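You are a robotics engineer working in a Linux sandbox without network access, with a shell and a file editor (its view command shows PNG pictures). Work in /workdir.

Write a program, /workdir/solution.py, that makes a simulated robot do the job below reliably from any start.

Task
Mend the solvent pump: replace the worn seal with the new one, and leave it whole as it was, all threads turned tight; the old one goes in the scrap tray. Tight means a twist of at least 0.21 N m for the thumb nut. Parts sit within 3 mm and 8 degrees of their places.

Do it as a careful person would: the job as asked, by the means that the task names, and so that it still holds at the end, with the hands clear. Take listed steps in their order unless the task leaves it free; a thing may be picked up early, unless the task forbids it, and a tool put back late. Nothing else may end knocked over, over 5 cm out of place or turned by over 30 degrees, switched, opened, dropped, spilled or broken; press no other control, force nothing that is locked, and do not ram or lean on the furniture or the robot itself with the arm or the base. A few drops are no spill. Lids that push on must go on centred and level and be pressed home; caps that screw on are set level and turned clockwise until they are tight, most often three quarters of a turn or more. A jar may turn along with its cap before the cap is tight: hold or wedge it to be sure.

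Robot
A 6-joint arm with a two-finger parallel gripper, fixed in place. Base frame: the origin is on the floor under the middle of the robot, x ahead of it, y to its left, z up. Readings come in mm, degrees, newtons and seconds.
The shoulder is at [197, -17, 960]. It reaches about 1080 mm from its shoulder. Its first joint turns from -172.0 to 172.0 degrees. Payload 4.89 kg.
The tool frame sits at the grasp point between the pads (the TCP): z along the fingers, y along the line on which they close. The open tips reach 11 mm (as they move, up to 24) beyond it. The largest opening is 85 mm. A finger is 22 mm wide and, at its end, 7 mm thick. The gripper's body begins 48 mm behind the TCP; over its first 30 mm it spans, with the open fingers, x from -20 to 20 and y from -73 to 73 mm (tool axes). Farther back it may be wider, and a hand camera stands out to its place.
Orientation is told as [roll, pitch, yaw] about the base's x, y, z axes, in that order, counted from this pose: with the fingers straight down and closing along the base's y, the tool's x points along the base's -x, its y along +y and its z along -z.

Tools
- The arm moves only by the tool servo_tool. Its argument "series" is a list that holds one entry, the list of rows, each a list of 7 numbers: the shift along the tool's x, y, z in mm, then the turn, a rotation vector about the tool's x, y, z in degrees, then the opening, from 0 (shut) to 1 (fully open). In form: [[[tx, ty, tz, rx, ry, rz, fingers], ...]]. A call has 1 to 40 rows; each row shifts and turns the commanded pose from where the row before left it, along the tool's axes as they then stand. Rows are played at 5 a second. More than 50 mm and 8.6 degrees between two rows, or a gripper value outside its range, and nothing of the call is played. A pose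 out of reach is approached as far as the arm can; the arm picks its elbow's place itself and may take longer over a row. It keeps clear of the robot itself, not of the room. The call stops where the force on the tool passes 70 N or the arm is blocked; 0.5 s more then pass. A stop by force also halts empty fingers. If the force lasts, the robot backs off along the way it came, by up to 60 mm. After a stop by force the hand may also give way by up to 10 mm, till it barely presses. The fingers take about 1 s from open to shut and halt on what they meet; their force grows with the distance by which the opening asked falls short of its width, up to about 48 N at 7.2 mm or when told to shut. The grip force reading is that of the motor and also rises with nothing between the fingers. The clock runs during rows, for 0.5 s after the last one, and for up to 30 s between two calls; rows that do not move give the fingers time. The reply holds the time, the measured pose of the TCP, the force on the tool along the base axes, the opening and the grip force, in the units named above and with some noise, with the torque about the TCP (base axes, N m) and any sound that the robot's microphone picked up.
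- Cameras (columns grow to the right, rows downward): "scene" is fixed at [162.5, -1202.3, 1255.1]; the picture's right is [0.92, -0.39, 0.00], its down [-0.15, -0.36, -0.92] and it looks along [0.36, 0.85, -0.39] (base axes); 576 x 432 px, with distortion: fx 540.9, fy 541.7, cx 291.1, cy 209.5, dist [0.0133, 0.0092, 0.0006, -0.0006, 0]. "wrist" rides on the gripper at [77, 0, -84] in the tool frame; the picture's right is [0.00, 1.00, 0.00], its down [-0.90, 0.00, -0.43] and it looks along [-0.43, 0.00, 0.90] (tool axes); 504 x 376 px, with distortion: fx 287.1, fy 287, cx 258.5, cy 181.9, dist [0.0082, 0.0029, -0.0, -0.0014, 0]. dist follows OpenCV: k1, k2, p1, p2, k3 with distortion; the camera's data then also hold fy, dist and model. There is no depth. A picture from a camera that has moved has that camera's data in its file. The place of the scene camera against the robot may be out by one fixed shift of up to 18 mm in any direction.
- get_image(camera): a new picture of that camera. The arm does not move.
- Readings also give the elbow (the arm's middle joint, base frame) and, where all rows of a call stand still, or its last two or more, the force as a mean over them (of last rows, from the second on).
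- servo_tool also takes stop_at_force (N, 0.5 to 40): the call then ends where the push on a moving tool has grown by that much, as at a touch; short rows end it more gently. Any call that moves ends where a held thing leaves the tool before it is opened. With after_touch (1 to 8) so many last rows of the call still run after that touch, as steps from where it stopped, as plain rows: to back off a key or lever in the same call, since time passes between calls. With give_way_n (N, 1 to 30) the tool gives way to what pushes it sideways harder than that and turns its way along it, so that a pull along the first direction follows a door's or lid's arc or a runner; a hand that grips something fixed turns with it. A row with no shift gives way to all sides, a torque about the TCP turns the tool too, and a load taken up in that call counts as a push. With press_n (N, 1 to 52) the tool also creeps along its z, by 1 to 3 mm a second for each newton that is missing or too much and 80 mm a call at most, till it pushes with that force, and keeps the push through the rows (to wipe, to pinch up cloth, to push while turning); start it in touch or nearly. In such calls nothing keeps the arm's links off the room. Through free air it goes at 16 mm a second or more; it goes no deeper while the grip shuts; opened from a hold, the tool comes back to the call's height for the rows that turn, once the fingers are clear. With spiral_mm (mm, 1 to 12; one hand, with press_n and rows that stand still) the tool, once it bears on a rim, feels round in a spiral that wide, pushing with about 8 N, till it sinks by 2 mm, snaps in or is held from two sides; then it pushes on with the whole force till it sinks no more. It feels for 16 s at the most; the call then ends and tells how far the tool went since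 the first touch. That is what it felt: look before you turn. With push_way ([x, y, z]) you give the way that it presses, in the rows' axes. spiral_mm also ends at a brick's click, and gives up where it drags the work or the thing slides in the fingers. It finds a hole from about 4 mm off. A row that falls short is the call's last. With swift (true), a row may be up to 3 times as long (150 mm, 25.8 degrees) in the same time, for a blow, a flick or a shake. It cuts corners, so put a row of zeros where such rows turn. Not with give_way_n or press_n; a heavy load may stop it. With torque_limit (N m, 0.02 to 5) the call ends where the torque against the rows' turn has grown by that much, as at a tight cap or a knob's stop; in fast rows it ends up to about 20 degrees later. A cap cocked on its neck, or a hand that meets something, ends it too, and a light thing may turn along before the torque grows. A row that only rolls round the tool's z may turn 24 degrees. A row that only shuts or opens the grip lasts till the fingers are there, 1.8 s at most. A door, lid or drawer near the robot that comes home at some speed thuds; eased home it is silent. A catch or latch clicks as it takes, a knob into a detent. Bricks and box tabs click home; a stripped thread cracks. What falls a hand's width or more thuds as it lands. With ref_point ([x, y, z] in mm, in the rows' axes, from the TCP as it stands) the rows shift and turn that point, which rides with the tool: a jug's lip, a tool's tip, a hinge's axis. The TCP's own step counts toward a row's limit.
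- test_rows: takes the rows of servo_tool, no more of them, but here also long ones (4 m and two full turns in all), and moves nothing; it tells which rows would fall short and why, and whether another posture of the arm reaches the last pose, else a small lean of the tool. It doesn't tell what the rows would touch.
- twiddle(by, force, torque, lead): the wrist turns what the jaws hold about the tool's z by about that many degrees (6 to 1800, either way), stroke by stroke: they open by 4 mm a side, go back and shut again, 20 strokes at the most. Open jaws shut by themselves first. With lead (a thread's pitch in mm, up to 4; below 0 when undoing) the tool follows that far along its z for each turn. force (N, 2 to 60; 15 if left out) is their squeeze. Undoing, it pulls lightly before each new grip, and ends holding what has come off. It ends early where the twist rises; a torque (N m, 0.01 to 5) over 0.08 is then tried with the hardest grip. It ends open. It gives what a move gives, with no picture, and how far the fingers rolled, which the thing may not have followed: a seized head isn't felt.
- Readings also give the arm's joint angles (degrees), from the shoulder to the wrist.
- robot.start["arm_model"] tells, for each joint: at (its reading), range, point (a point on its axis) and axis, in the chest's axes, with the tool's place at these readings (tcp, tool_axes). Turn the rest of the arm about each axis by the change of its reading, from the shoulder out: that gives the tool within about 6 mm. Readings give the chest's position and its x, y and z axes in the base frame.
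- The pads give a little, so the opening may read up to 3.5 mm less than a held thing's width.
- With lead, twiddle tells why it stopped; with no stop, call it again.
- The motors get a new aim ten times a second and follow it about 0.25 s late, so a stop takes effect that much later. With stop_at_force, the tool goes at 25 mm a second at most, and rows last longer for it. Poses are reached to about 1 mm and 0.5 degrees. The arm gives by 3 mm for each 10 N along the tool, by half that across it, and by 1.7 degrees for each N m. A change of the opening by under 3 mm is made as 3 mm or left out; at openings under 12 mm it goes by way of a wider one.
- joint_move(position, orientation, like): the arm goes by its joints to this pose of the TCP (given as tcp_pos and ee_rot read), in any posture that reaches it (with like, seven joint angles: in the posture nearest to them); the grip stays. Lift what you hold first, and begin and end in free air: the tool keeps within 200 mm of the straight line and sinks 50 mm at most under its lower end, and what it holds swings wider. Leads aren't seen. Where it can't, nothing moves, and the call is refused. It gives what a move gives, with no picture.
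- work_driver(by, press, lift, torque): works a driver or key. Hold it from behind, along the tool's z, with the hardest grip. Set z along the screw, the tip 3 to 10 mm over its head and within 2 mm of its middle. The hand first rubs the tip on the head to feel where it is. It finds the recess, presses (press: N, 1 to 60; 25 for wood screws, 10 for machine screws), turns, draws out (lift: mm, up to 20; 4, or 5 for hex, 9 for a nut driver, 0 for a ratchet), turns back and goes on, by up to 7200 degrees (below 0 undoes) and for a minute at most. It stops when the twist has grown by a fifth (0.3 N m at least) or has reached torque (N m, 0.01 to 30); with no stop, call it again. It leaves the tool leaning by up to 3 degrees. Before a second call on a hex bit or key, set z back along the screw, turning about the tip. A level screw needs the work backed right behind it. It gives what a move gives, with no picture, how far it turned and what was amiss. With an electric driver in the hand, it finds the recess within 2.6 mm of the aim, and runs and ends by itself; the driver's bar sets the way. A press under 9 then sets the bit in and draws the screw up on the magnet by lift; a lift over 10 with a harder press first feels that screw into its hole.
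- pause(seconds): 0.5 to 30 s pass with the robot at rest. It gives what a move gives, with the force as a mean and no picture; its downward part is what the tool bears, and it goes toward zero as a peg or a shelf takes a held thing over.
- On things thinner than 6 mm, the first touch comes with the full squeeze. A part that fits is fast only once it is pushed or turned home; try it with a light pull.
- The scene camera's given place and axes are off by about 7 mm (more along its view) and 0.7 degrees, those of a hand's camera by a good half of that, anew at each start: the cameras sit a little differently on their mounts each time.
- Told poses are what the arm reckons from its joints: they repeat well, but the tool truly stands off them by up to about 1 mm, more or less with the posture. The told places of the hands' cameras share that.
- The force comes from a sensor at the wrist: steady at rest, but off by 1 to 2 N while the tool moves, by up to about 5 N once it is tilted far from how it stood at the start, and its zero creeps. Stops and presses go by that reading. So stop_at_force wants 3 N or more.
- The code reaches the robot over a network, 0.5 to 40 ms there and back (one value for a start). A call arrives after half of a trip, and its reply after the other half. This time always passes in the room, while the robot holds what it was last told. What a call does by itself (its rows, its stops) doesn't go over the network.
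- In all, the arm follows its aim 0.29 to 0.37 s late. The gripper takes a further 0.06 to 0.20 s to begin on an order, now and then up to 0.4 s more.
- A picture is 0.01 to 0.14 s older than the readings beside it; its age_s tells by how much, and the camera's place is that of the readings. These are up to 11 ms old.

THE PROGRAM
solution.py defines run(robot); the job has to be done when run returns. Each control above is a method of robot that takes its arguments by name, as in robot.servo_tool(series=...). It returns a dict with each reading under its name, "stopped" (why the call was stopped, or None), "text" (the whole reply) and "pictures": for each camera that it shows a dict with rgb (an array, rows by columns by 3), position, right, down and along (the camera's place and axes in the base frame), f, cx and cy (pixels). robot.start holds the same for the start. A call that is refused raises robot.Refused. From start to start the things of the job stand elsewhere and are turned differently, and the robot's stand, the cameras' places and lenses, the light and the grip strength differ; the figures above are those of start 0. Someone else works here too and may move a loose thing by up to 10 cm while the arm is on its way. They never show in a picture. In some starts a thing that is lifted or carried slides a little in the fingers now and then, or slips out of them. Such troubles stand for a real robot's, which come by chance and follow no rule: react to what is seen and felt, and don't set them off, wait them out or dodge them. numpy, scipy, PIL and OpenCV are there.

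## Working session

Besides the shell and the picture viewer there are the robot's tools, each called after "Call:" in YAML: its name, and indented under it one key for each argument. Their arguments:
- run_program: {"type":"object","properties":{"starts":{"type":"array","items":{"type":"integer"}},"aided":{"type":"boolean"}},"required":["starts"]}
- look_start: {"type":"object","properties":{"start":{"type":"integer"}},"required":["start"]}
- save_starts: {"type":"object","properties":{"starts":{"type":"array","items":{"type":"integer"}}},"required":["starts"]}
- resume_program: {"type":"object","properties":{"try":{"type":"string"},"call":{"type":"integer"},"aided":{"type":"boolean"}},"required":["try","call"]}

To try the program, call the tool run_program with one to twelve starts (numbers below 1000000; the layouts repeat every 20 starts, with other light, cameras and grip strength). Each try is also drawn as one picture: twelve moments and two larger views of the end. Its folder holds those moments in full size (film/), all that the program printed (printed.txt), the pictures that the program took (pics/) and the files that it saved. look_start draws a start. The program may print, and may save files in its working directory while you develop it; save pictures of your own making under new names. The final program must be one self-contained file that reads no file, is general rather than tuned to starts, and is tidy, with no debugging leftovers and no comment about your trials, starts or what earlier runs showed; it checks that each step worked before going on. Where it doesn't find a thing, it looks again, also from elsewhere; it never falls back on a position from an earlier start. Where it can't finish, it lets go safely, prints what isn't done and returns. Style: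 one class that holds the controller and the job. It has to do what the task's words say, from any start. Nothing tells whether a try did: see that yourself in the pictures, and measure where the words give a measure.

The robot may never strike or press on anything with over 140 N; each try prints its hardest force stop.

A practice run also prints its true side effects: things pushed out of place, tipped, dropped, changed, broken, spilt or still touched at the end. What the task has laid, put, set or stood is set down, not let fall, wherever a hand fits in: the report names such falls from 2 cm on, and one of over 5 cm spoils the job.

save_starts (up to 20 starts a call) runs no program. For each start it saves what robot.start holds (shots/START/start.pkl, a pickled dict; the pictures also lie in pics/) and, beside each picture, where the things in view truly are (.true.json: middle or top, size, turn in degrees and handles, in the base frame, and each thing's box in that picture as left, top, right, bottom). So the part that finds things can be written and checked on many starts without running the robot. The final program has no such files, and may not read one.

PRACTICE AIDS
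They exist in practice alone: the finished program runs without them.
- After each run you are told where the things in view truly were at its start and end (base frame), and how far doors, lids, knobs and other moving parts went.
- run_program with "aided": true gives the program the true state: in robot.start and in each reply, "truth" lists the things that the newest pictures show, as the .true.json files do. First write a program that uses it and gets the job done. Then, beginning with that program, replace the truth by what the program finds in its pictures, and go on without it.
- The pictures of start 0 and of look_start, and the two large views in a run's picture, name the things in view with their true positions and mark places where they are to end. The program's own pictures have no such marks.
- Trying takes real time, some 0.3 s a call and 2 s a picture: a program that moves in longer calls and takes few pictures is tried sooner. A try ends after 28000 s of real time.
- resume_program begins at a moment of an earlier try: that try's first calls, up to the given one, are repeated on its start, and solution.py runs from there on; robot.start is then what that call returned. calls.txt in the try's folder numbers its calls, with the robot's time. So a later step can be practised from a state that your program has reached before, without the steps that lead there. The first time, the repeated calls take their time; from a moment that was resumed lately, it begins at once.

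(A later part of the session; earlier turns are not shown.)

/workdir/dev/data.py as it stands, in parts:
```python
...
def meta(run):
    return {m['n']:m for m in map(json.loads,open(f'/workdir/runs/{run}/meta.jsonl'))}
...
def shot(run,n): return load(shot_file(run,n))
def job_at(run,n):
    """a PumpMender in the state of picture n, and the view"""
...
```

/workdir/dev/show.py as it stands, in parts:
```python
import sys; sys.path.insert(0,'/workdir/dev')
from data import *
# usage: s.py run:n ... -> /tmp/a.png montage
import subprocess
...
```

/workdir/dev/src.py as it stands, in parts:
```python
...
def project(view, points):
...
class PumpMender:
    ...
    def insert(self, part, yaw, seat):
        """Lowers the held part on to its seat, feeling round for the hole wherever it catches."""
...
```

Call:
run_program:
  starts: [40,41,42,44,45,46,47,48,50,52,55,57]
  aided: true

```text
start 40: the program ran to its end; ended at 446 s after 199 calls; force stops 0; side effects: pm seal worn was dropped, not set down; pm nut1 was dropped, not set down; pm head was dropped, not set down; pm nut0 was dropped, not set down; picture: runs/014_start40/film.png
truly, at the start (base frame, mm): new seal middle [492.0, -202.0, 746.0], turned -154.0 degrees; pump head middle [515.0, -400.0, 831.0], turned -90.0 degrees; clamp bar middle [515.0, -400.0, 846.0], turned -90.0 degrees; thumb nut middle [515.0, -353.0, 860.0], turned -90.0 degrees; thumb nut middle [515.0, -447.0, 860.0], turned -90.0 degrees; scrap top [624.0, -678.0, 744.0], turned -101.0 degrees
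truly, at the end (base frame, mm): new seal middle [597.0, -357.0, 751.0], turned 91.0 degrees; pump head middle [543.0, -235.0, 771.0], turned 54.0 degrees; clamp bar middle [591.0, -617.0, 746.0], turned -154.0 degrees; thumb nut middle [601.0, -323.0, 747.0], turned -13.0 degrees; thumb nut middle [641.0, -524.0, 747.0], turned 68.0 degrees; worn seal middle [433.0, -408.0, 746.0], turned -77.0 degrees; scrap top [624.0, -705.0, 744.0], turned -99.0 degrees; pump leaflet middle [775.0, -373.0, 873.0], turned -94.0 degrees; scrap tray middle [624.0, -705.0, 752.0], turned -99.0 degrees

start 41: the program ran to its end; ended at 392 s after 173 calls; force stops 0; side effects: pm seal is still touched; pm seal worn was dropped, not set down; picture: runs/014_start41/film.png
truly, at the start (base frame, mm): new seal middle [614.0, -217.0, 746.0], turned 68.0 degrees; pump head middle [515.0, -350.0, 831.0], turned -90.0 degrees; clamp bar middle [515.0, -350.0, 846.0], turned -90.0 degrees; thumb nut middle [515.0, -303.0, 860.0], turned -90.0 degrees; thumb nut middle [515.0, -397.0, 860.0], turned -90.0 degrees
truly, at the end (base frame, mm): new seal middle [609.0, -235.0, 907.0], turned 139.0 degrees; pump head middle [586.0, -499.0, 783.0], turned -93.0 degrees; clamp bar middle [556.0, -509.0, 746.0], turned 0.0 degrees; thumb nut middle [699.0, -214.0, 755.0], turned -111.0 degrees; thumb nut middle [619.0, -283.0, 747.0], turned 9.0 degrees; worn seal middle [612.0, -309.0, 746.0], turned 77.0 degrees; scrap top [593.0, -647.0, 744.0], turned -94.0 degrees; pump leaflet middle [788.0, -312.0, 873.0], turned -99.0 degrees

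start 42: the program ran to its end; ended at 360 s after 151 calls; force stops 0; side effects: pm seal worn is still touched; pm head is still touched; picture: runs/014_start42/film.png
truly, at the start (base frame, mm): new seal middle [448.0, -232.0, 746.0], turned -41.0 degrees; pump head middle [515.0, -450.0, 831.0], turned -90.0 degrees; clamp bar middle [515.0, -450.0, 846.0], turned -90.0 degrees; thumb nut middle [515.0, -403.0, 860.0], turned -90.0 degrees; thumb nut middle [515.0, -497.0, 860.0], turned -90.0 degrees; scrap top [738.0, -694.0, 744.0], turned -79.0 degrees
truly, at the end (base frame, mm): new seal middle [448.0, -232.0, 746.0], turned -41.0 degrees; pump head middle [554.0, -609.0, 771.0], turned -1.0 degrees; clamp bar middle [585.0, -323.0, 746.0], turned 34.0 degrees; thumb nut middle [634.0, -539.0, 747.0], turned -133.0 degrees; worn seal middle [576.0, -601.0, 786.0], turned 0.0 degrees; scrap top [738.0, -694.0, 744.0], turned -79.0 degrees; scrap tray middle [738.0, -694.0, 752.0], turned -79.0 degrees; pump leaflet middle [763.0, -356.0, 873.0], turned -77.0 degrees; muslin middle [734.0, -918.0, 766.0], its own corners [[685.0, -935.0, 741.0], [736.0, -1029.0, 741.0], [776.0, -856.0, 772.0], [763.0, -790.0, 741.0]], 17% lying open; steel tray middle [535.0, -960.0, 752.0], turned -90.0 degrees

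start 44: the program ran to its end; ended at 398 s after 171 calls; force stops 0; side effects: pm seal worn was dropped, not set down; picture: runs/014_start44/film.png
truly, at the start (base frame, mm): new seal middle [688.0, -152.0, 746.0], turned 163.0 degrees; pump head middle [615.0, -250.0, 831.0], turned -90.0 degrees; clamp bar middle [615.0, -250.0, 846.0], turned -90.0 degrees; thumb nut middle [615.0, -203.0, 860.0], turned -90.0 degrees; thumb nut middle [615.0, -297.0, 860.0], turned -90.0 degrees; scrap top [617.0, -484.0, 744.0], turned -115.0 degrees; scrap tray middle [617.0, -484.0, 752.0], turned -115.0 degrees
truly, at the end (base frame, mm): new seal middle [688.0, -153.0, 746.0], turned 162.0 degrees; pump head middle [690.0, -60.0, 761.0], turned -18.0 degrees; clamp bar middle [650.0, -409.0, 763.0], turned -82.0 degrees; thumb nut middle [754.0, -340.0, 747.0], turned -164.0 degrees; worn seal middle [769.0, -204.0, 746.0], turned 8.0 degrees; scrap top [616.0, -492.0, 744.0], turned -116.0 degrees; scrap tray middle [616.0, -492.0, 752.0], turned -116.0 degrees; pump leaflet middle [983.0, -376.0, 873.0], turned -89.0 degrees

start 45: the program ran to its end; ended at 430 s after 190 calls; force stops 0; side effects: pm seal worn was dropped, not set down; picture: runs/014_start45/film.png
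truly, at the start (base frame, mm): new seal middle [671.0, -42.0, 746.0], turned -129.0 degrees; pump head middle [465.0, -350.0, 831.0], turned -90.0 degrees; clamp bar middle [465.0, -350.0, 846.0], turned -90.0 degrees; thumb nut middle [465.0, -303.0, 860.0], turned -90.0 degrees; thumb nut middle [465.0, -397.0, 860.0], turned -90.0 degrees; scrap top [585.0, -592.0, 744.0], turned -111.0 degrees
truly, at the end (base frame, mm): new seal middle [385.0, -468.0, 751.0], turned 116.0 degrees; pump head middle [486.0, -190.0, 771.0], turned 96.0 degrees; clamp bar middle [654.0, -328.0, 746.0], turned -90.0 degrees; thumb nut middle [585.0, -476.0, 747.0], turned -114.0 degrees; worn seal middle [644.0, -225.0, 751.0], turned 146.0 degrees; scrap top [592.0, -610.0, 744.0], turned -112.0 degrees; scrap tray middle [592.0, -610.0, 752.0], turned -112.0 degrees; pump leaflet middle [822.0, -445.0, 873.0], turned -92.0 degrees; steel tray middle [485.0, -860.0, 752.0], turned -90.0 degrees

start 46: the program ran to its end; ended at 399 s after 164 calls; force stops 3, the hardest at 284 N; side effects: pressed on blue bench with the arm or base; picture: runs/014_start46/film.png
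truly, at the start (base frame, mm): new seal middle [615.0, -161.0, 746.0], turned 149.0 degrees; pump head middle [515.0, -300.0, 831.0], turned -90.0 degrees; clamp bar middle [515.0, -300.0, 846.0], turned -90.0 degrees; thumb nut middle [515.0, -253.0, 860.0], turned -90.0 degrees; thumb nut middle [515.0, -347.0, 860.0], turned -90.0 degrees; scrap top [573.0, -487.0, 744.0], turned -81.0 degrees
truly, at the end (base frame, mm): new seal middle [619.0, -63.0, 746.0], turned 124.0 degrees; pump head middle [543.0, -189.0, 771.0], turned 109.0 degrees; clamp bar middle [685.0, -234.0, 746.0], turned 48.0 degrees; thumb nut middle [562.0, -472.0, 758.0], turned -170.0 degrees; worn seal middle [641.0, -470.0, 751.0], turned 121.0 degrees; scrap top [573.0, -491.0, 744.0], turned -84.0 degrees; pump leaflet middle [859.0, -277.0, 873.0], turned -95.0 degrees; scrap tray middle [573.0, -491.0, 752.0], turned -84.0 degrees; muslin middle [734.0, -768.0, 766.0], its own corners [[684.0, -786.0, 741.0], [736.0, -880.0, 741.0], [775.0, -706.0, 772.0], [763.0, -641.0, 741.0]], 17% lying open

start 47: the program ran to its end; ended at 374 s after 167 calls; force stops 3, the hardest at 223 N; side effects: pm nut1 on the floor; pressed on blue bench with the arm or base; picture: runs/014_start47/film.png
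truly, at the start (base frame, mm): new seal middle [771.0, -245.0, 746.0], turned 120.0 degrees; pump head middle [615.0, -300.0, 831.0], turned -90.0 degrees; clamp bar middle [615.0, -300.0, 846.0], turned -90.0 degrees; thumb nut middle [615.0, -253.0, 860.0], turned -90.0 degrees; thumb nut middle [615.0, -347.0, 860.0], turned -90.0 degrees; scrap top [767.0, -477.0, 744.0], turned -103.0 degrees
truly, at the end (base frame, mm): new seal middle [604.0, -160.0, 751.0], turned -15.0 degrees; pump head middle [653.0, -461.0, 783.0], turned 0.0 degrees; clamp bar middle [613.0, -460.0, 746.0], turned 0.0 degrees; thumb nut middle [708.0, -123.0, 747.0], turned 28.0 degrees; worn seal middle [793.0, -321.0, 746.0], turned 0.0 degrees; scrap top [767.0, -477.0, 744.0], turned -103.0 degrees; scrap tray middle [767.0, -477.0, 752.0], turned -103.0 degrees; pump leaflet middle [963.0, -339.0, 873.0], turned -84.0 degrees

start 48: the program ran to its end; ended at 162 s after 80 calls; force stops 5, the hardest at 320 N; side effects: none; picture: runs/014_start48/film.png
truly, at the start (base frame, mm): new seal middle [686.0, -66.0, 746.0], turned -109.0 degrees; pump head middle [565.0, -350.0, 831.0], turned -90.0 degrees; clamp bar middle [565.0, -350.0, 846.0], turned -90.0 degrees; thumb nut middle [565.0, -303.0, 860.0], turned -90.0 degrees; thumb nut middle [565.0, -397.0, 860.0], turned -90.0 degrees; scrap top [622.0, -590.0, 744.0], turned -123.0 degrees; scrap tray middle [622.0, -590.0, 752.0], turned -123.0 degrees
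truly, at the end (base frame, mm): new seal middle [650.0, -68.0, 746.0], turned -105.0 degrees; pump head middle [566.0, -350.0, 831.0], turned -90.0 degrees; clamp bar middle [565.0, -350.0, 846.0], turned -90.0 degrees; thumb nut middle [565.0, -303.0, 860.0], turned -90.0 degrees; thumb nut middle [603.0, -245.0, 747.0], turned 57.0 degrees; scrap top [622.0, -590.0, 744.0], turned -123.0 degrees; pump leaflet middle [937.0, -435.0, 873.0], turned -102.0 degrees

start 50: the program ran to its end; ended at 400 s after 174 calls; force stops 0; side effects: pm nut0 on the floor; pm seal is still touched; pm seal worn was dropped, not set down; picture: runs/014_start50/film.png
truly, at the start (base frame, mm): new seal middle [657.0, -81.0, 746.0], turned -84.0 degrees; pump head middle [565.0, -300.0, 831.0], turned -90.0 degrees; clamp bar middle [565.0, -300.0, 846.0], turned -90.0 degrees; thumb nut middle [565.0, -253.0, 860.0], turned -90.0 degrees; thumb nut middle [565.0, -347.0, 860.0], turned -90.0 degrees
truly, at the end (base frame, mm): new seal middle [584.0, -405.0, 876.0], turned -163.0 degrees; pump head middle [514.0, -149.0, 771.0], turned -90.0 degrees; clamp bar middle [646.0, -187.0, 746.0], turned -180.0 degrees; worn seal middle [573.0, -53.0, 746.0], turned -33.0 degrees; scrap tray middle [583.0, -542.0, 752.0], turned -102.0 degrees; pump leaflet middle [879.0, -377.0, 873.0], turned -86.0 degrees; steel tray middle [585.0, -810.0, 752.0], turned -90.0 degrees; muslin middle [784.0, -768.0, 766.0], its own corners [[735.0, -785.0, 741.0], [786.0, -879.0, 741.0], [826.0, -706.0, 772.0], [813.0, -640.0, 741.0]], 17% lying open

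start 52: the program ran to its end; ended at 356 s after 154 calls; force stops 0; side effects: pm seal is still touched; picture: runs/014_start52/film.png
truly, at the start (base frame, mm): new seal middle [602.0, -286.0, 746.0], turned -74.0 degrees; pump head middle [565.0, -450.0, 831.0], turned -90.0 degrees; clamp bar middle [565.0, -450.0, 846.0], turned -90.0 degrees; thumb nut middle [565.0, -403.0, 860.0], turned -90.0 degrees; thumb nut middle [565.0, -497.0, 860.0], turned -90.0 degrees; scrap top [623.0, -594.0, 744.0], turned -121.0 degrees
truly, at the end (base frame, mm): new seal middle [619.0, -339.0, 870.0], turned -5.0 degrees; pump head middle [744.0, -420.0, 771.0], turned 0.0 degrees; clamp bar middle [565.0, -498.0, 806.0], turned -42.0 degrees; thumb nut middle [686.0, -361.0, 747.0], turned -134.0 degrees; thumb nut middle [621.0, -629.0, 751.0], turned -156.0 degrees; worn seal middle [565.0, -450.0, 806.0], turned -90.0 degrees; scrap top [665.0, -620.0, 744.0], turned -149.0 degrees; scrap tray middle [665.0, -620.0, 752.0], turned -149.0 degrees; pump leaflet middle [924.0, -508.0, 873.0], turned -103.0 degrees

start 55: the program ran to its end; ended at 438 s after 185 calls; force stops 0; side effects: pm head on the floor; pm nut0 on the floor; pm seal worn was dropped, not set down; picture: runs/014_start55/film.png
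truly, at the start (base frame, mm): new seal middle [619.0, -129.0, 746.0], turned -29.0 degrees; pump head middle [465.0, -250.0, 831.0], turned -90.0 degrees; clamp bar middle [465.0, -250.0, 846.0], turned -90.0 degrees; thumb nut middle [465.0, -203.0, 860.0], turned -90.0 degrees; thumb nut middle [465.0, -297.0, 860.0], turned -90.0 degrees; scrap top [549.0, -403.0, 744.0], turned -94.0 degrees; pump leaflet middle [778.0, -265.0, 873.0], turned -95.0 degrees; scrap tray middle [549.0, -403.0, 752.0], turned -94.0 degrees
truly, at the end (base frame, mm): new seal middle [469.0, -531.0, 751.0], turned -24.0 degrees; clamp bar middle [434.0, -440.0, 746.0], turned -90.0 degrees; thumb nut middle [515.0, -110.0, 747.0], turned -133.0 degrees; worn seal middle [530.0, -313.0, 746.0], turned 127.0 degrees; scrap top [550.0, -404.0, 744.0], turned -94.0 degrees; scrap tray middle [550.0, -404.0, 752.0], turned -94.0 degrees; steel tray middle [485.0, -760.0, 752.0], turned -90.0 degrees; muslin middle [684.0, -718.0, 766.0], its own corners [[635.0, -736.0, 741.0], [686.0, -830.0, 741.0], [725.0, -656.0, 772.0], [713.0, -591.0, 741.0]], 17% lying open; pump leaflet middle [778.0, -265.0, 873.0], turned -95.0 degrees

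start 57: the program ran to its end; ended at 222 s after 104 calls; force stops 0; side effects: none; picture: runs/014_start57/film.png
truly, at the start (base frame, mm): new seal middle [546.0, -257.0, 746.0], turned 13.0 degrees; pump head middle [465.0, -400.0, 831.0], turned -90.0 degrees; clamp bar middle [465.0, -400.0, 846.0], turned -90.0 degrees; thumb nut middle [465.0, -353.0, 860.0], turned -90.0 degrees; thumb nut middle [465.0, -447.0, 860.0], turned -90.0 degrees; scrap top [600.0, -609.0, 744.0], turned -93.0 degrees
truly, at the end (base frame, mm): new seal middle [501.0, -184.0, 746.0], turned 67.0 degrees; pump head middle [466.0, -400.0, 831.0], turned -90.0 degrees; clamp bar middle [465.0, -400.0, 846.0], turned -90.0 degrees; thumb nut middle [465.0, -353.0, 860.0], turned -90.0 degrees; thumb nut middle [596.0, -311.0, 747.0], turned -137.0 degrees; scrap top [600.0, -609.0, 744.0], turned -93.0 degrees; pump leaflet middle [803.0, -414.0, 873.0], turned -96.0 degrees
```

```bash
cd /workdir && for s in 46 47 48; do echo "--- $s"; grep -B2 -m2 "LABFAIL" runs/014_start$s/log.txt | grep -v PIC | cut -c1-250; done; grep -h "DROP\|LABFAIL" runs/014_start*/log.txt | sed -E "s/\[\{'name': '[a-z ]+', //; s/'size'.*'yaw'/yaw/; s/'centre': //" | cut -c1-110 | grep DROP
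```

```text
--- 46
#161 pause  {'seconds': 2} t 393.8 [636.8, -213.3, 844.2] [-14.1, 78.8, 78.1] j6 -139.8 F [30.52, -18.6, -13.68] Tz -0.15 gap 51.5 0.1 the arm was blocked (forearm on something outside); the commanded pose is now the measured one
#162 servo 12  t 395.6 [698.9, -259.6, 865.1] [-45.4, 77.3, 48.2] j6 -146.4 F [51.8, -24.9, -8.2] Tz -2.98 gap 83.5 0.1 stopped in row 1: the arm was blocked (forearm on something outside); the commanded pose is now the measured o heard: thud
LABFAIL the hand met something on its way
#163 servo 1  t 396.2 [696.9, -280.0, 889.4] [-38.2, 73.3, 51.2] j6 -132.7 F [52.33, -35.69, 40.03] Tz 1.35 gap 82.3 0.2 stopped in row 1: the force on the tool passed its limit at 151 N (the readings are from after the stop); the 
#164 servo 11  t 398.4 [743.0, -336.0, 921.8] [-63.7, 56.4, 14.5] j6 -97.7 F [265.2, -196.8, 213.8] Tz -17.13 gap 75.3 0.1 stopped in row 2: the force on the tool passed its limit at 284 N (the readings are from after the stop); the 
LABFAIL the hand met something on its way
--- 47
#113 servo 2  t 274.2 [655.0, -143.7, 907.3] [-0.9, 72.8, 80.8] j6 -77.2 F [-0.3, -0.9, -1.2] Tz 0.03 gap 28.1 33.1 
#114 servo 2  t 275.1 [655.0, -143.7, 907.3] [-0.9, 72.8, 80.8] j6 -77.2 F [-0.3, -0.6, -1.1] Tz 0.05 gap 28.1 32.8 
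LABFAIL the hand fell short of its aim
--
#129 servo 4  t 307.7 [685.6, -410.5, 893.6] [0.1, 49.7, -81.6] j6 20.9 F [0.1, -0.2, -4.4] Tz 0.06 gap 43.9 40.5 
#130 servo 4  t 308.5 [685.1, -410.2, 892.4] [0.0, 50.1, -81.9] j6 20.9 F [0.2, -0.4, -4.0] Tz 0.09 gap 43.9 40.6 
LABFAIL the hand fell short of its aim
--- 48
#49 pause  {'seconds': 2} t 116.4 [607.9, -267.6, 794.2] [-70.3, 66.2, 0.6] j6 -56.6 F [61.51, -66.79, -18.75] Tz -0.08 gap 64.4 0.0 the force on the tool passed its limit at 84 N (the readings are from after the stop); the commanded pose is n
#50 servo 12  t 117.0 [606.7, -276.6, 782.2] [-75.1, 58.1, -4.6] j6 -55.8 F [6.6, -13.1, 20.5] Tz -1.42 gap 83.2 0.1 stopped in row 1: the force on the tool passed its limit at 88 N (the readings are from after the stop); the c
LABFAIL the hand met something on its way
#51 servo 1  t 118.4 [608.5, -278.8, 782.4] [-74.8, 58.9, -4.7] j6 -54.2 F [15.86, -16.77, -6.37] Tz -1.35 gap 84.2 0.0 
#52 servo 12  t 119.3 [610.4, -280.0, 788.2] [-73.9, 55.8, -4.6] j6 -51.8 F [3.8, 4.7, 3.4] Tz -1.1 gap 85.7 2.2 stopped in row 2: the force on the tool passed its limit at 77 N (the readings are from after the stop); the c
LABFAIL the hand met something on its way
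DROP right thumb nut side -35 [641.0, -524.0, 747.0], yaw: 68.0, 'tilt': 0, 'foot_top_z': [740.0, 755.0]}]
DROP left thumb nut side -54 [601.0, -323.0, 747.0], yaw: -13.0, 'tilt': 0, 'foot_top_z': [740.0, 755.0]}]
DROP clamp bar over -9 [591.0, -617.0, 746.0], yaw: -154.0, 'tilt': 0, 'foot_top_z': [740.0, 752.0]}]
DROP pump head side -31 [543.0, -235.0, 771.0], yaw: 54.0, 'tilt': 0, 'foot_top_z': [740.0, 802.0]}]
DROP worn seal over -3 [433.0, -408.0, 746.0], yaw: -77.0, 'tilt': 0, 'foot_top_z': [740.0, 752.0]}]
DROP new seal side -36 [597.0, -357.0, 751.0], yaw: 91.0, 'tilt': 90, 'foot_top_z': [735.0, 768.0]}]
DROP right thumb nut side -31 [619.0, -283.0, 747.0], yaw: 9.0, 'tilt': 0, 'foot_top_z': [740.0, 755.0]}]
DROP left thumb nut over -21 [699.0, -214.0, 755.0], yaw: -111.0, 'tilt': 127, 'foot_top_z': [735.0, 776.0]}]
DROP worn seal over -15 [612.0, -309.0, 746.0], yaw: 77.0, 'tilt': 0, 'foot_top_z': [740.0, 752.0]}]
DROP right thumb nut over -23 [625.0, -363.0, 747.0], yaw: 123.0, 'tilt': 180, 'foot_top_z': [740.0, 755.0]}]
DROP clamp bar side -46 [585.0, -323.0, 746.0], yaw: 34.0, 'tilt': 0, 'foot_top_z': [740.0, 752.0]}]
DROP right thumb nut side -49 [670.0, -351.0, 747.0], yaw: 26.0, 'tilt': 0, 'foot_top_z': [740.0, 755.0]}]
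DROP clamp bar over -4 [650.0, -409.0, 763.0], yaw: -82.0, 'tilt': 16, 'foot_top_z': [740.0, 785.0]}]
DROP pump head side -44 [690.0, -60.0, 762.0], yaw: -18.0, 'tilt': 90, 'foot_top_z': [735.0, 789.0]}]
DROP worn seal side -73 [769.0, -204.0, 746.0], yaw: 8.0, 'tilt': 180, 'foot_top_z': [740.0, 752.0]}]
DROP right thumb nut over -25 [585.0, -476.0, 747.0], yaw: -114.0, 'tilt': 180, 'foot_top_z': [740.0, 755.0]}]
DROP pump head side -32 [486.0, -190.0, 771.0], yaw: 96.0, 'tilt': 0, 'foot_top_z': [740.0, 802.0]}]
DROP worn seal over -13 [644.0, -225.0, 751.0], yaw: 146.0, 'tilt': 90, 'foot_top_z': [735.0, 768.0]}]
DROP new seal side -33 [385.0, -468.0, 751.0], yaw: 116.0, 'tilt': 90, 'foot_top_z': [735.0, 768.0]}]
DROP right thumb nut side -53 [561.0, -469.0, 758.0], yaw: -168.0, 'tilt': 90, 'foot_top_z': [742.0, 774.0]}]
DROP left thumb nut side -53 [580.0, -409.0, 747.0], yaw: -127.0, 'tilt': 0, 'foot_top_z': [740.0, 755.0]}]
DROP clamp bar side -64 [677.0, -200.0, 746.0], yaw: 90.0, 'tilt': 0, 'foot_top_z': [740.0, 752.0]}]
DROP pump head side -33 [553.0, -196.0, 771.0], yaw: 78.0, 'tilt': 0, 'foot_top_z': [740.0, 802.0]}]
DROP right thumb nut over -21 [619.0, -313.0, 862.0], yaw: -146.0, 'tilt': 23, 'foot_top_z': [848.0, 876.0]}]
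DROP left thumb nut side -38 [708.0, -123.0, 747.0], yaw: 28.0, 'tilt': 0, 'foot_top_z': [740.0, 755.0]}]
DROP left thumb nut over -17 [199.0, -564.0, 7.0], yaw: -46.0, 'tilt': 180, 'foot_top_z': [0.0, 15.0]}]
DROP clamp bar side -57 [646.0, -187.0, 746.0], yaw: -180.0, 'tilt': 0, 'foot_top_z': [740.0, 752.0]}]
DROP worn seal over -2 [573.0, -53.0, 746.0], yaw: -33.0, 'tilt': 180, 'foot_top_z': [740.0, 752.0]}]
DROP right thumb nut over -20 [621.0, -629.0, 751.0], yaw: -156.0, 'tilt': 0, 'foot_top_z': [744.0, 759.0]}]
DROP clamp bar over -1 [565.0, -498.0, 806.0], yaw: -42.0, 'tilt': 0, 'foot_top_z': [800.0, 812.0]}]
DROP left thumb nut side -45 [2389.0, -2694.0, 14.0], yaw: 29.0, 'tilt': 90, 'foot_top_z': [-6.0, 34.0]}]
DROP pump head side -77 [1261.0, -1120.0, 22.0], yaw: -9.0, 'tilt': 90, 'foot_top_z': [-6.0, 50.0]}]
DROP worn seal over -14 [530.0, -313.0, 746.0], yaw: 127.0, 'tilt': 0, 'foot_top_z': [740.0, 752.0]}]
DROP new seal side -58 [469.0, -531.0, 751.0], yaw: -24.0, 'tilt': 90, 'foot_top_z': [736.0, 766.0]}]
DROP new seal side -53 [501.0, -184.0, 746.0], yaw: 67.0, 'tilt': 0, 'foot_top_z': [740.0, 752.0]}]
```

```bash
cd /workdir && grep -B7 -m1 "forearm\|passed its limit" runs/014_start46/log.txt | grep -v PIC | cut -c1-210; grep -B6 -m1 "forearm\|passed its limit" runs/014_start48/log.txt | grep -v PIC | cut -c1-210;  grep -B5 -m1 "forearm\|passed its limit" runs/014_start47/log.txt | grep -v PIC | cut -c1-210; grep -h -B3 "LABFAIL the hand fell" runs/014_start5[257]/log.txt runs/014_start4[1245]/log.txt| grep -v PIC | cut -c1-130 | grep -A1 -E "servo +[0-9]+ " | grep -B1 LABFAIL | grep servo
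```

```text
#153 servo 4  t 374.0 [515.2, -300.3, 851.9] [0.2, -0.2, -90.0] j6 42.4 F [-0.3, -0.7, 0.4] Tz 0.0 gap 36.3 0.1 
#154 servo 7 {'stop_at_force': 6} t 376.1 [515.0, -300.2, 825.7] [0.2, -0.3, -90.0] j6 42.4 F [-0.1, -0.4, 0.1] Tz 0.0 gap 36.3 0.0 
#155 servo 1  t 377.4 [514.9, -300.2, 825.7] [0.2, -0.2, -90.0] j6 42.4 F [-0.07, -0.48, 0.21] Tz 0.0 gap 22.6 18.1 
#156 servo 10 {'stop_at_force': 20} t 380.2 [515.0, -300.2, 862.1] [0.2, -0.2, -90.0] j6 42.4 F [-0.1, -0.4, -0.9] Tz 0.01 gap 22.6 17.9 
#157 servo 5  t 381.9 [514.6, -299.5, 935.5] [0.2, -0.2, -90.0] j6 42.4 F [0.3, -0.8, -0.6] Tz -0.01 gap 22.6 18.0 
#158 servo 25  t 387.6 [598.2, -176.3, 944.8] [0.0, 0.1, 94.6] j6 -126.4 F [0.1, -1.0, -0.4] Tz 0.0 gap 22.6 18.2 
#159 servo 11  t 390.5 [598.0, -176.5, 851.6] [-1.9, 78.7, 92.9] j6 -139.5 F [1.8, -2.7, -2.3] Tz -0.14 gap 22.6 18.9 
#160 servo 1  t 392.7 [619.6, -195.7, 848.2] [-18.3, 79.4, 76.1] j6 -142.8 F [10.72, -11.59, -7.84] Tz -2.61 gap 51.1 0.0 stopped in row 1: the force on the tool passed its limit at 241 N (the readings are from
#42 servo 18  t 101.1 [565.1, -397.5, 885.3] [0.2, 0.1, 143.9] j6 166.0 F [0.5, -0.4, 0.6] Tz -0.01 gap 40.3 0.0 
#43 servo 18  t 105.7 [565.4, -397.4, 890.7] [0.1, 0.1, 115.9] j6 -166.1 F [0.2, 0.0, -1.3] Tz -0.02 gap 27.4 27.7 
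#44 servo 5 {'stop_at_force': 20} t 107.3 [565.5, -397.3, 906.1] [-0.4, 0.0, 115.9] j6 -166.2 F [0.2, 0.0, -0.8] Tz -0.02 gap 27.4 27.8 
#45 servo 3  t 108.5 [565.4, -397.1, 935.4] [-0.3, 0.0, 115.9] j6 -166.2 F [0.4, -0.4, -1.2] Tz -0.01 gap 27.4 27.4 
#46 servo 9  t 111.0 [587.0, -222.3, 946.2] [-0.1, -0.5, 74.2] j6 -110.9 F [0.3, -0.5, 0.3] Tz -0.01 gap 27.4 27.8 
#47 servo 10  t 113.6 [587.3, -221.5, 878.5] [-1.4, 67.2, 73.0] j6 -85.1 F [5.2, -4.0, -3.9] Tz -0.71 gap 27.4 27.8 
#48 servo 1  t 115.9 [604.0, -261.5, 783.6] [-70.6, 66.1, 2.0] j6 -65.3 F [4.56, -6.55, -12.78] Tz -2.55 gap 65.9 0.2 stopped in row 1: the force on the tool passed its limit at 320 N (the readings are from aft
#160 servo 6 {'stop_at_force': 6} t 360.2 [769.2, -245.6, 766.3] [0.1, -0.1, 0.3] j6 -29.7 F [-0.1, -0.2, 0.7] Tz 0.0 gap 36.4 0.0 
#161 servo 1  t 362.0 [769.2, -245.6, 766.2] [0.1, -0.1, 0.3] j6 -29.7 F [-0.28, 0.07, 0.59] Tz 0.01 gap 23.8 23.2 
#162 servo 10  t 364.6 [769.3, -245.7, 935.3] [0.1, -0.1, 0.3] j6 -29.7 F [-0.8, -0.5, -0.1] Tz 0.02 gap 23.8 23.4 
#163 servo 12  t 367.6 [639.7, -147.9, 945.5] [-0.1, 0.0, 81.2] j6 -108.4 F [-0.1, -0.2, 0.5] Tz 0.0 gap 23.8 23.4 
#164 servo 11  t 370.5 [639.8, -147.7, 902.0] [-0.1, 73.5, 81.1] j6 -76.5 F [-0.8, -0.4, 0.1] Tz 0.12 gap 23.8 23.3 
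#165 servo 1  t 372.6 [589.5, -174.9, 805.4] [13.7, 79.6, 100.6] j6 -116.2 F [-1.98, -3.79, -10.52] Tz -2.56 gap 42.8 0.1 stopped in row 1: the force on the tool passed its limit at 223 N (the readings are from
#91 servo 3  t 234.2 [589.5, -328.1, 880.9] [0.9, 78.8, 78.9] j6 -134.1 F [2.6, -0.8, -1.4] Tz -0.39 gap 27.3 20.3 
#130 servo 3  t 311.6 [646.3, -595.4, 904.3] [0.1, 16.8, -74.2] j6 17.3 F [0.5, -0.5, -4.8] Tz 0.01 gap 44.0 31.1 
#154 servo 2  t 355.6 [622.0, -318.4, 873.4] [1.6, 82.2, 84.5] j6 -150.8 F [3.1, -0.9, -0.7] Tz -0.48 gap 22.7 20.8 
#49 servo 4  t 118.4 [522.2, -151.3, 916.8] [-0.6, 68.3, 87.3] j6 -104.3 F [1.9, -2.8, 0.1] Tz -0.18 gap 27.4 20.0 
#107 servo 4  t 277.1 [552.9, -127.6, 910.6] [-0.2, 67.1, 88.4] j6 -97.7 F [1.2, -2.6, -1.3] Tz -0.09 gap 28.1 35.5 
#50 servo 5  t 125.0 [551.2, -507.0, 912.2] [0.4, 50.4, -75.8] j6 9.6 F [-2.2, 0.4, -1.1] Tz -0.12 gap 27.3 19.8 
#75 servo 2  t 165.5 [465.2, -401.0, 863.1] [0.2, -0.5, -90.2] j6 32.0 F [-2.9, 5.0, 34.9] Tz 0.02 gap 34.1 8.3 
#114 servo 5  t 276.4 [577.6, -498.8, 889.8] [0.7, 54.4, -84.9] j6 14.3 F [0.5, -2.3, -1.4] Tz 0.02 gap 28.1 33.5 
#130 servo 4  t 312.3 [561.0, -219.9, 913.9] [-0.5, 69.0, 71.9] j6 -80.2 F [0.2, -0.6, -4.7] Tz 0.0 gap 43.9 33.4 
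#173 servo 3  t 392.2 [612.3, -216.6, 914.4] [0.1, 68.1, 78.3] j6 -92.2 F [0.3, -0.5, -1.6] Tz -0.02 gap 22.9 19.9 
#92 servo 8  t 236.1 [604.9, -605.0, 929.0] [0.8, 26.5, -96.3] j6 31.5 F [-1.5, -1.3, -1.1] Tz -0.05 gap 27.3 21.5 
#132 servo 8  t 315.4 [573.9, -614.9, 914.6] [0.3, 23.0, -70.3] j6 8.6 F [-1.2, -1.2, -3.7] Tz -0.07 gap 44.0 37.9 
#151 servo 2  t 359.8 [575.5, -600.6, 803.3] [-0.6, -0.1, 0.1] j6 -59.1 F [-6.1, 10.1, 44.9] Tz -0.15 gap 22.9 18.0 
#91 servo 4  t 233.6 [661.9, -400.4, 870.0] [1.5, 76.0, -95.0] j6 11.0 F [0.7, -2.5, -0.6] Tz 0.01 gap 27.2 18.7 
#92 servo 2  t 234.7 [538.7, -231.8, 865.8] [0.4, 67.8, 74.6] j6 -90.6 F [0.0, 1.2, 1.3] Tz 0.05 gap 27.2 20.4 
#108 servo 6  t 267.5 [559.5, -491.3, 904.6] [0.5, 57.3, -82.8] j6 11.7 F [0.7, -2.3, 2.0] Tz 0.11 gap 28.1 29.2 
```

View /workdir/runs/014_start46/film.png

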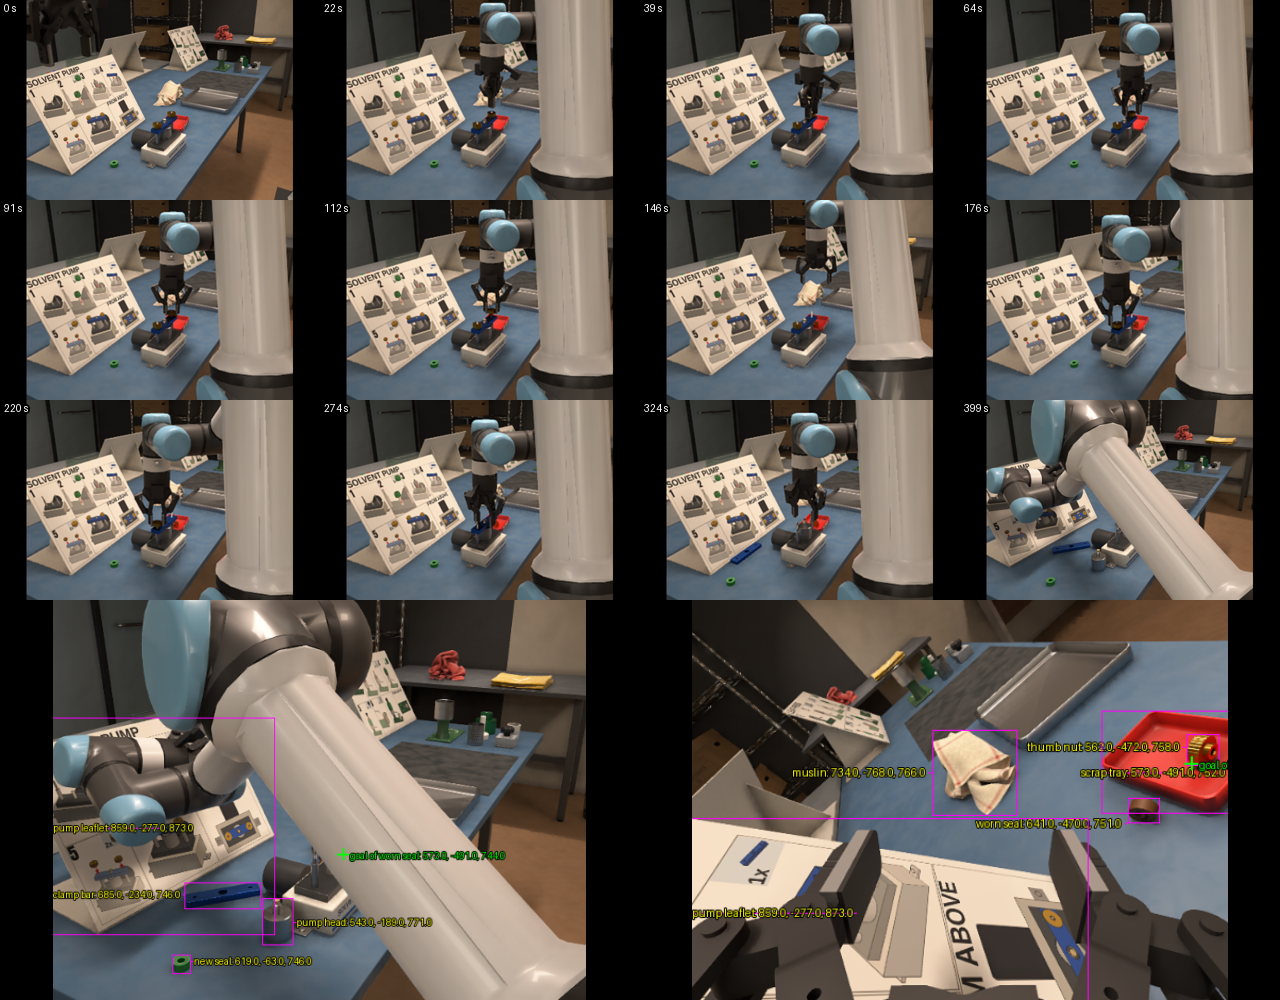

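```bash
cd /workdir
cat > dev/drops.py <<'EOF'
import sys; sys.path.insert(0,'/workdir/dev')
from data import *
import re,ast,os
def drops(prefix='014'):
    out=[]
    for d in sorted(glob.glob(f'/workdir/runs/{prefix}_start*')):
        run=os.path.basename(d); Ms=meta(run)
        for l in open(d+'/log.txt'):
            if l.startswith('DROP') and '[{' in l:
                name=re.match(r'DROP (.*) (over|side) ',l).group(1); t=ast.literal_eval(l[l.index('[{'):])[0]
                if t['centre'][2]<700: continue
                out.append(dict(run=run,name=name,t=t,wide=[n for n in Ms if Ms[n]['step']=='wide '+name],near=[n for n in Ms if Ms[n]['step']=='near '+name]))
    return out
EOF
cat > /tmp/t13.py <<'EOF'
import sys; sys.path.insert(0,'/workdir/dev')
from drops import *; from src import *
tiles=[]
for D in drops():
    if D['t']['tilt']==0 and D['t']['foot_top_z'][0]==740: continue
    for n in D['near'][:3]:
        m,v,M=job_at(D['run'],n); c=project(v,np.array(D['t']['centre'])).astype(int); R=80 if 'bar' in D['name'] else 50 if 'head' in D['name'] else 32
        im=cv2.resize(cv2.getRectSubPix(shot(D['run'],n)['rgb'],(2*R,2*R),tuple(map(float,c))),(160,160),interpolation=cv2.INTER_CUBIC)
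        cv2.putText(im,f"{D['run'][-2:]} t{D['t']['tilt']}",(2,12),0,.45,(255,255,0)); tiles.append(im)
while len(tiles)%9: tiles.append(tiles[0]*0)
Image.fromarray(np.vstack([np.hstack(tiles[i:i+9]) for i in range(0,len(tiles),9)])).save('/tmp/a.png')
EOF
python /tmp/t13.py
```

```text
(no output)
```

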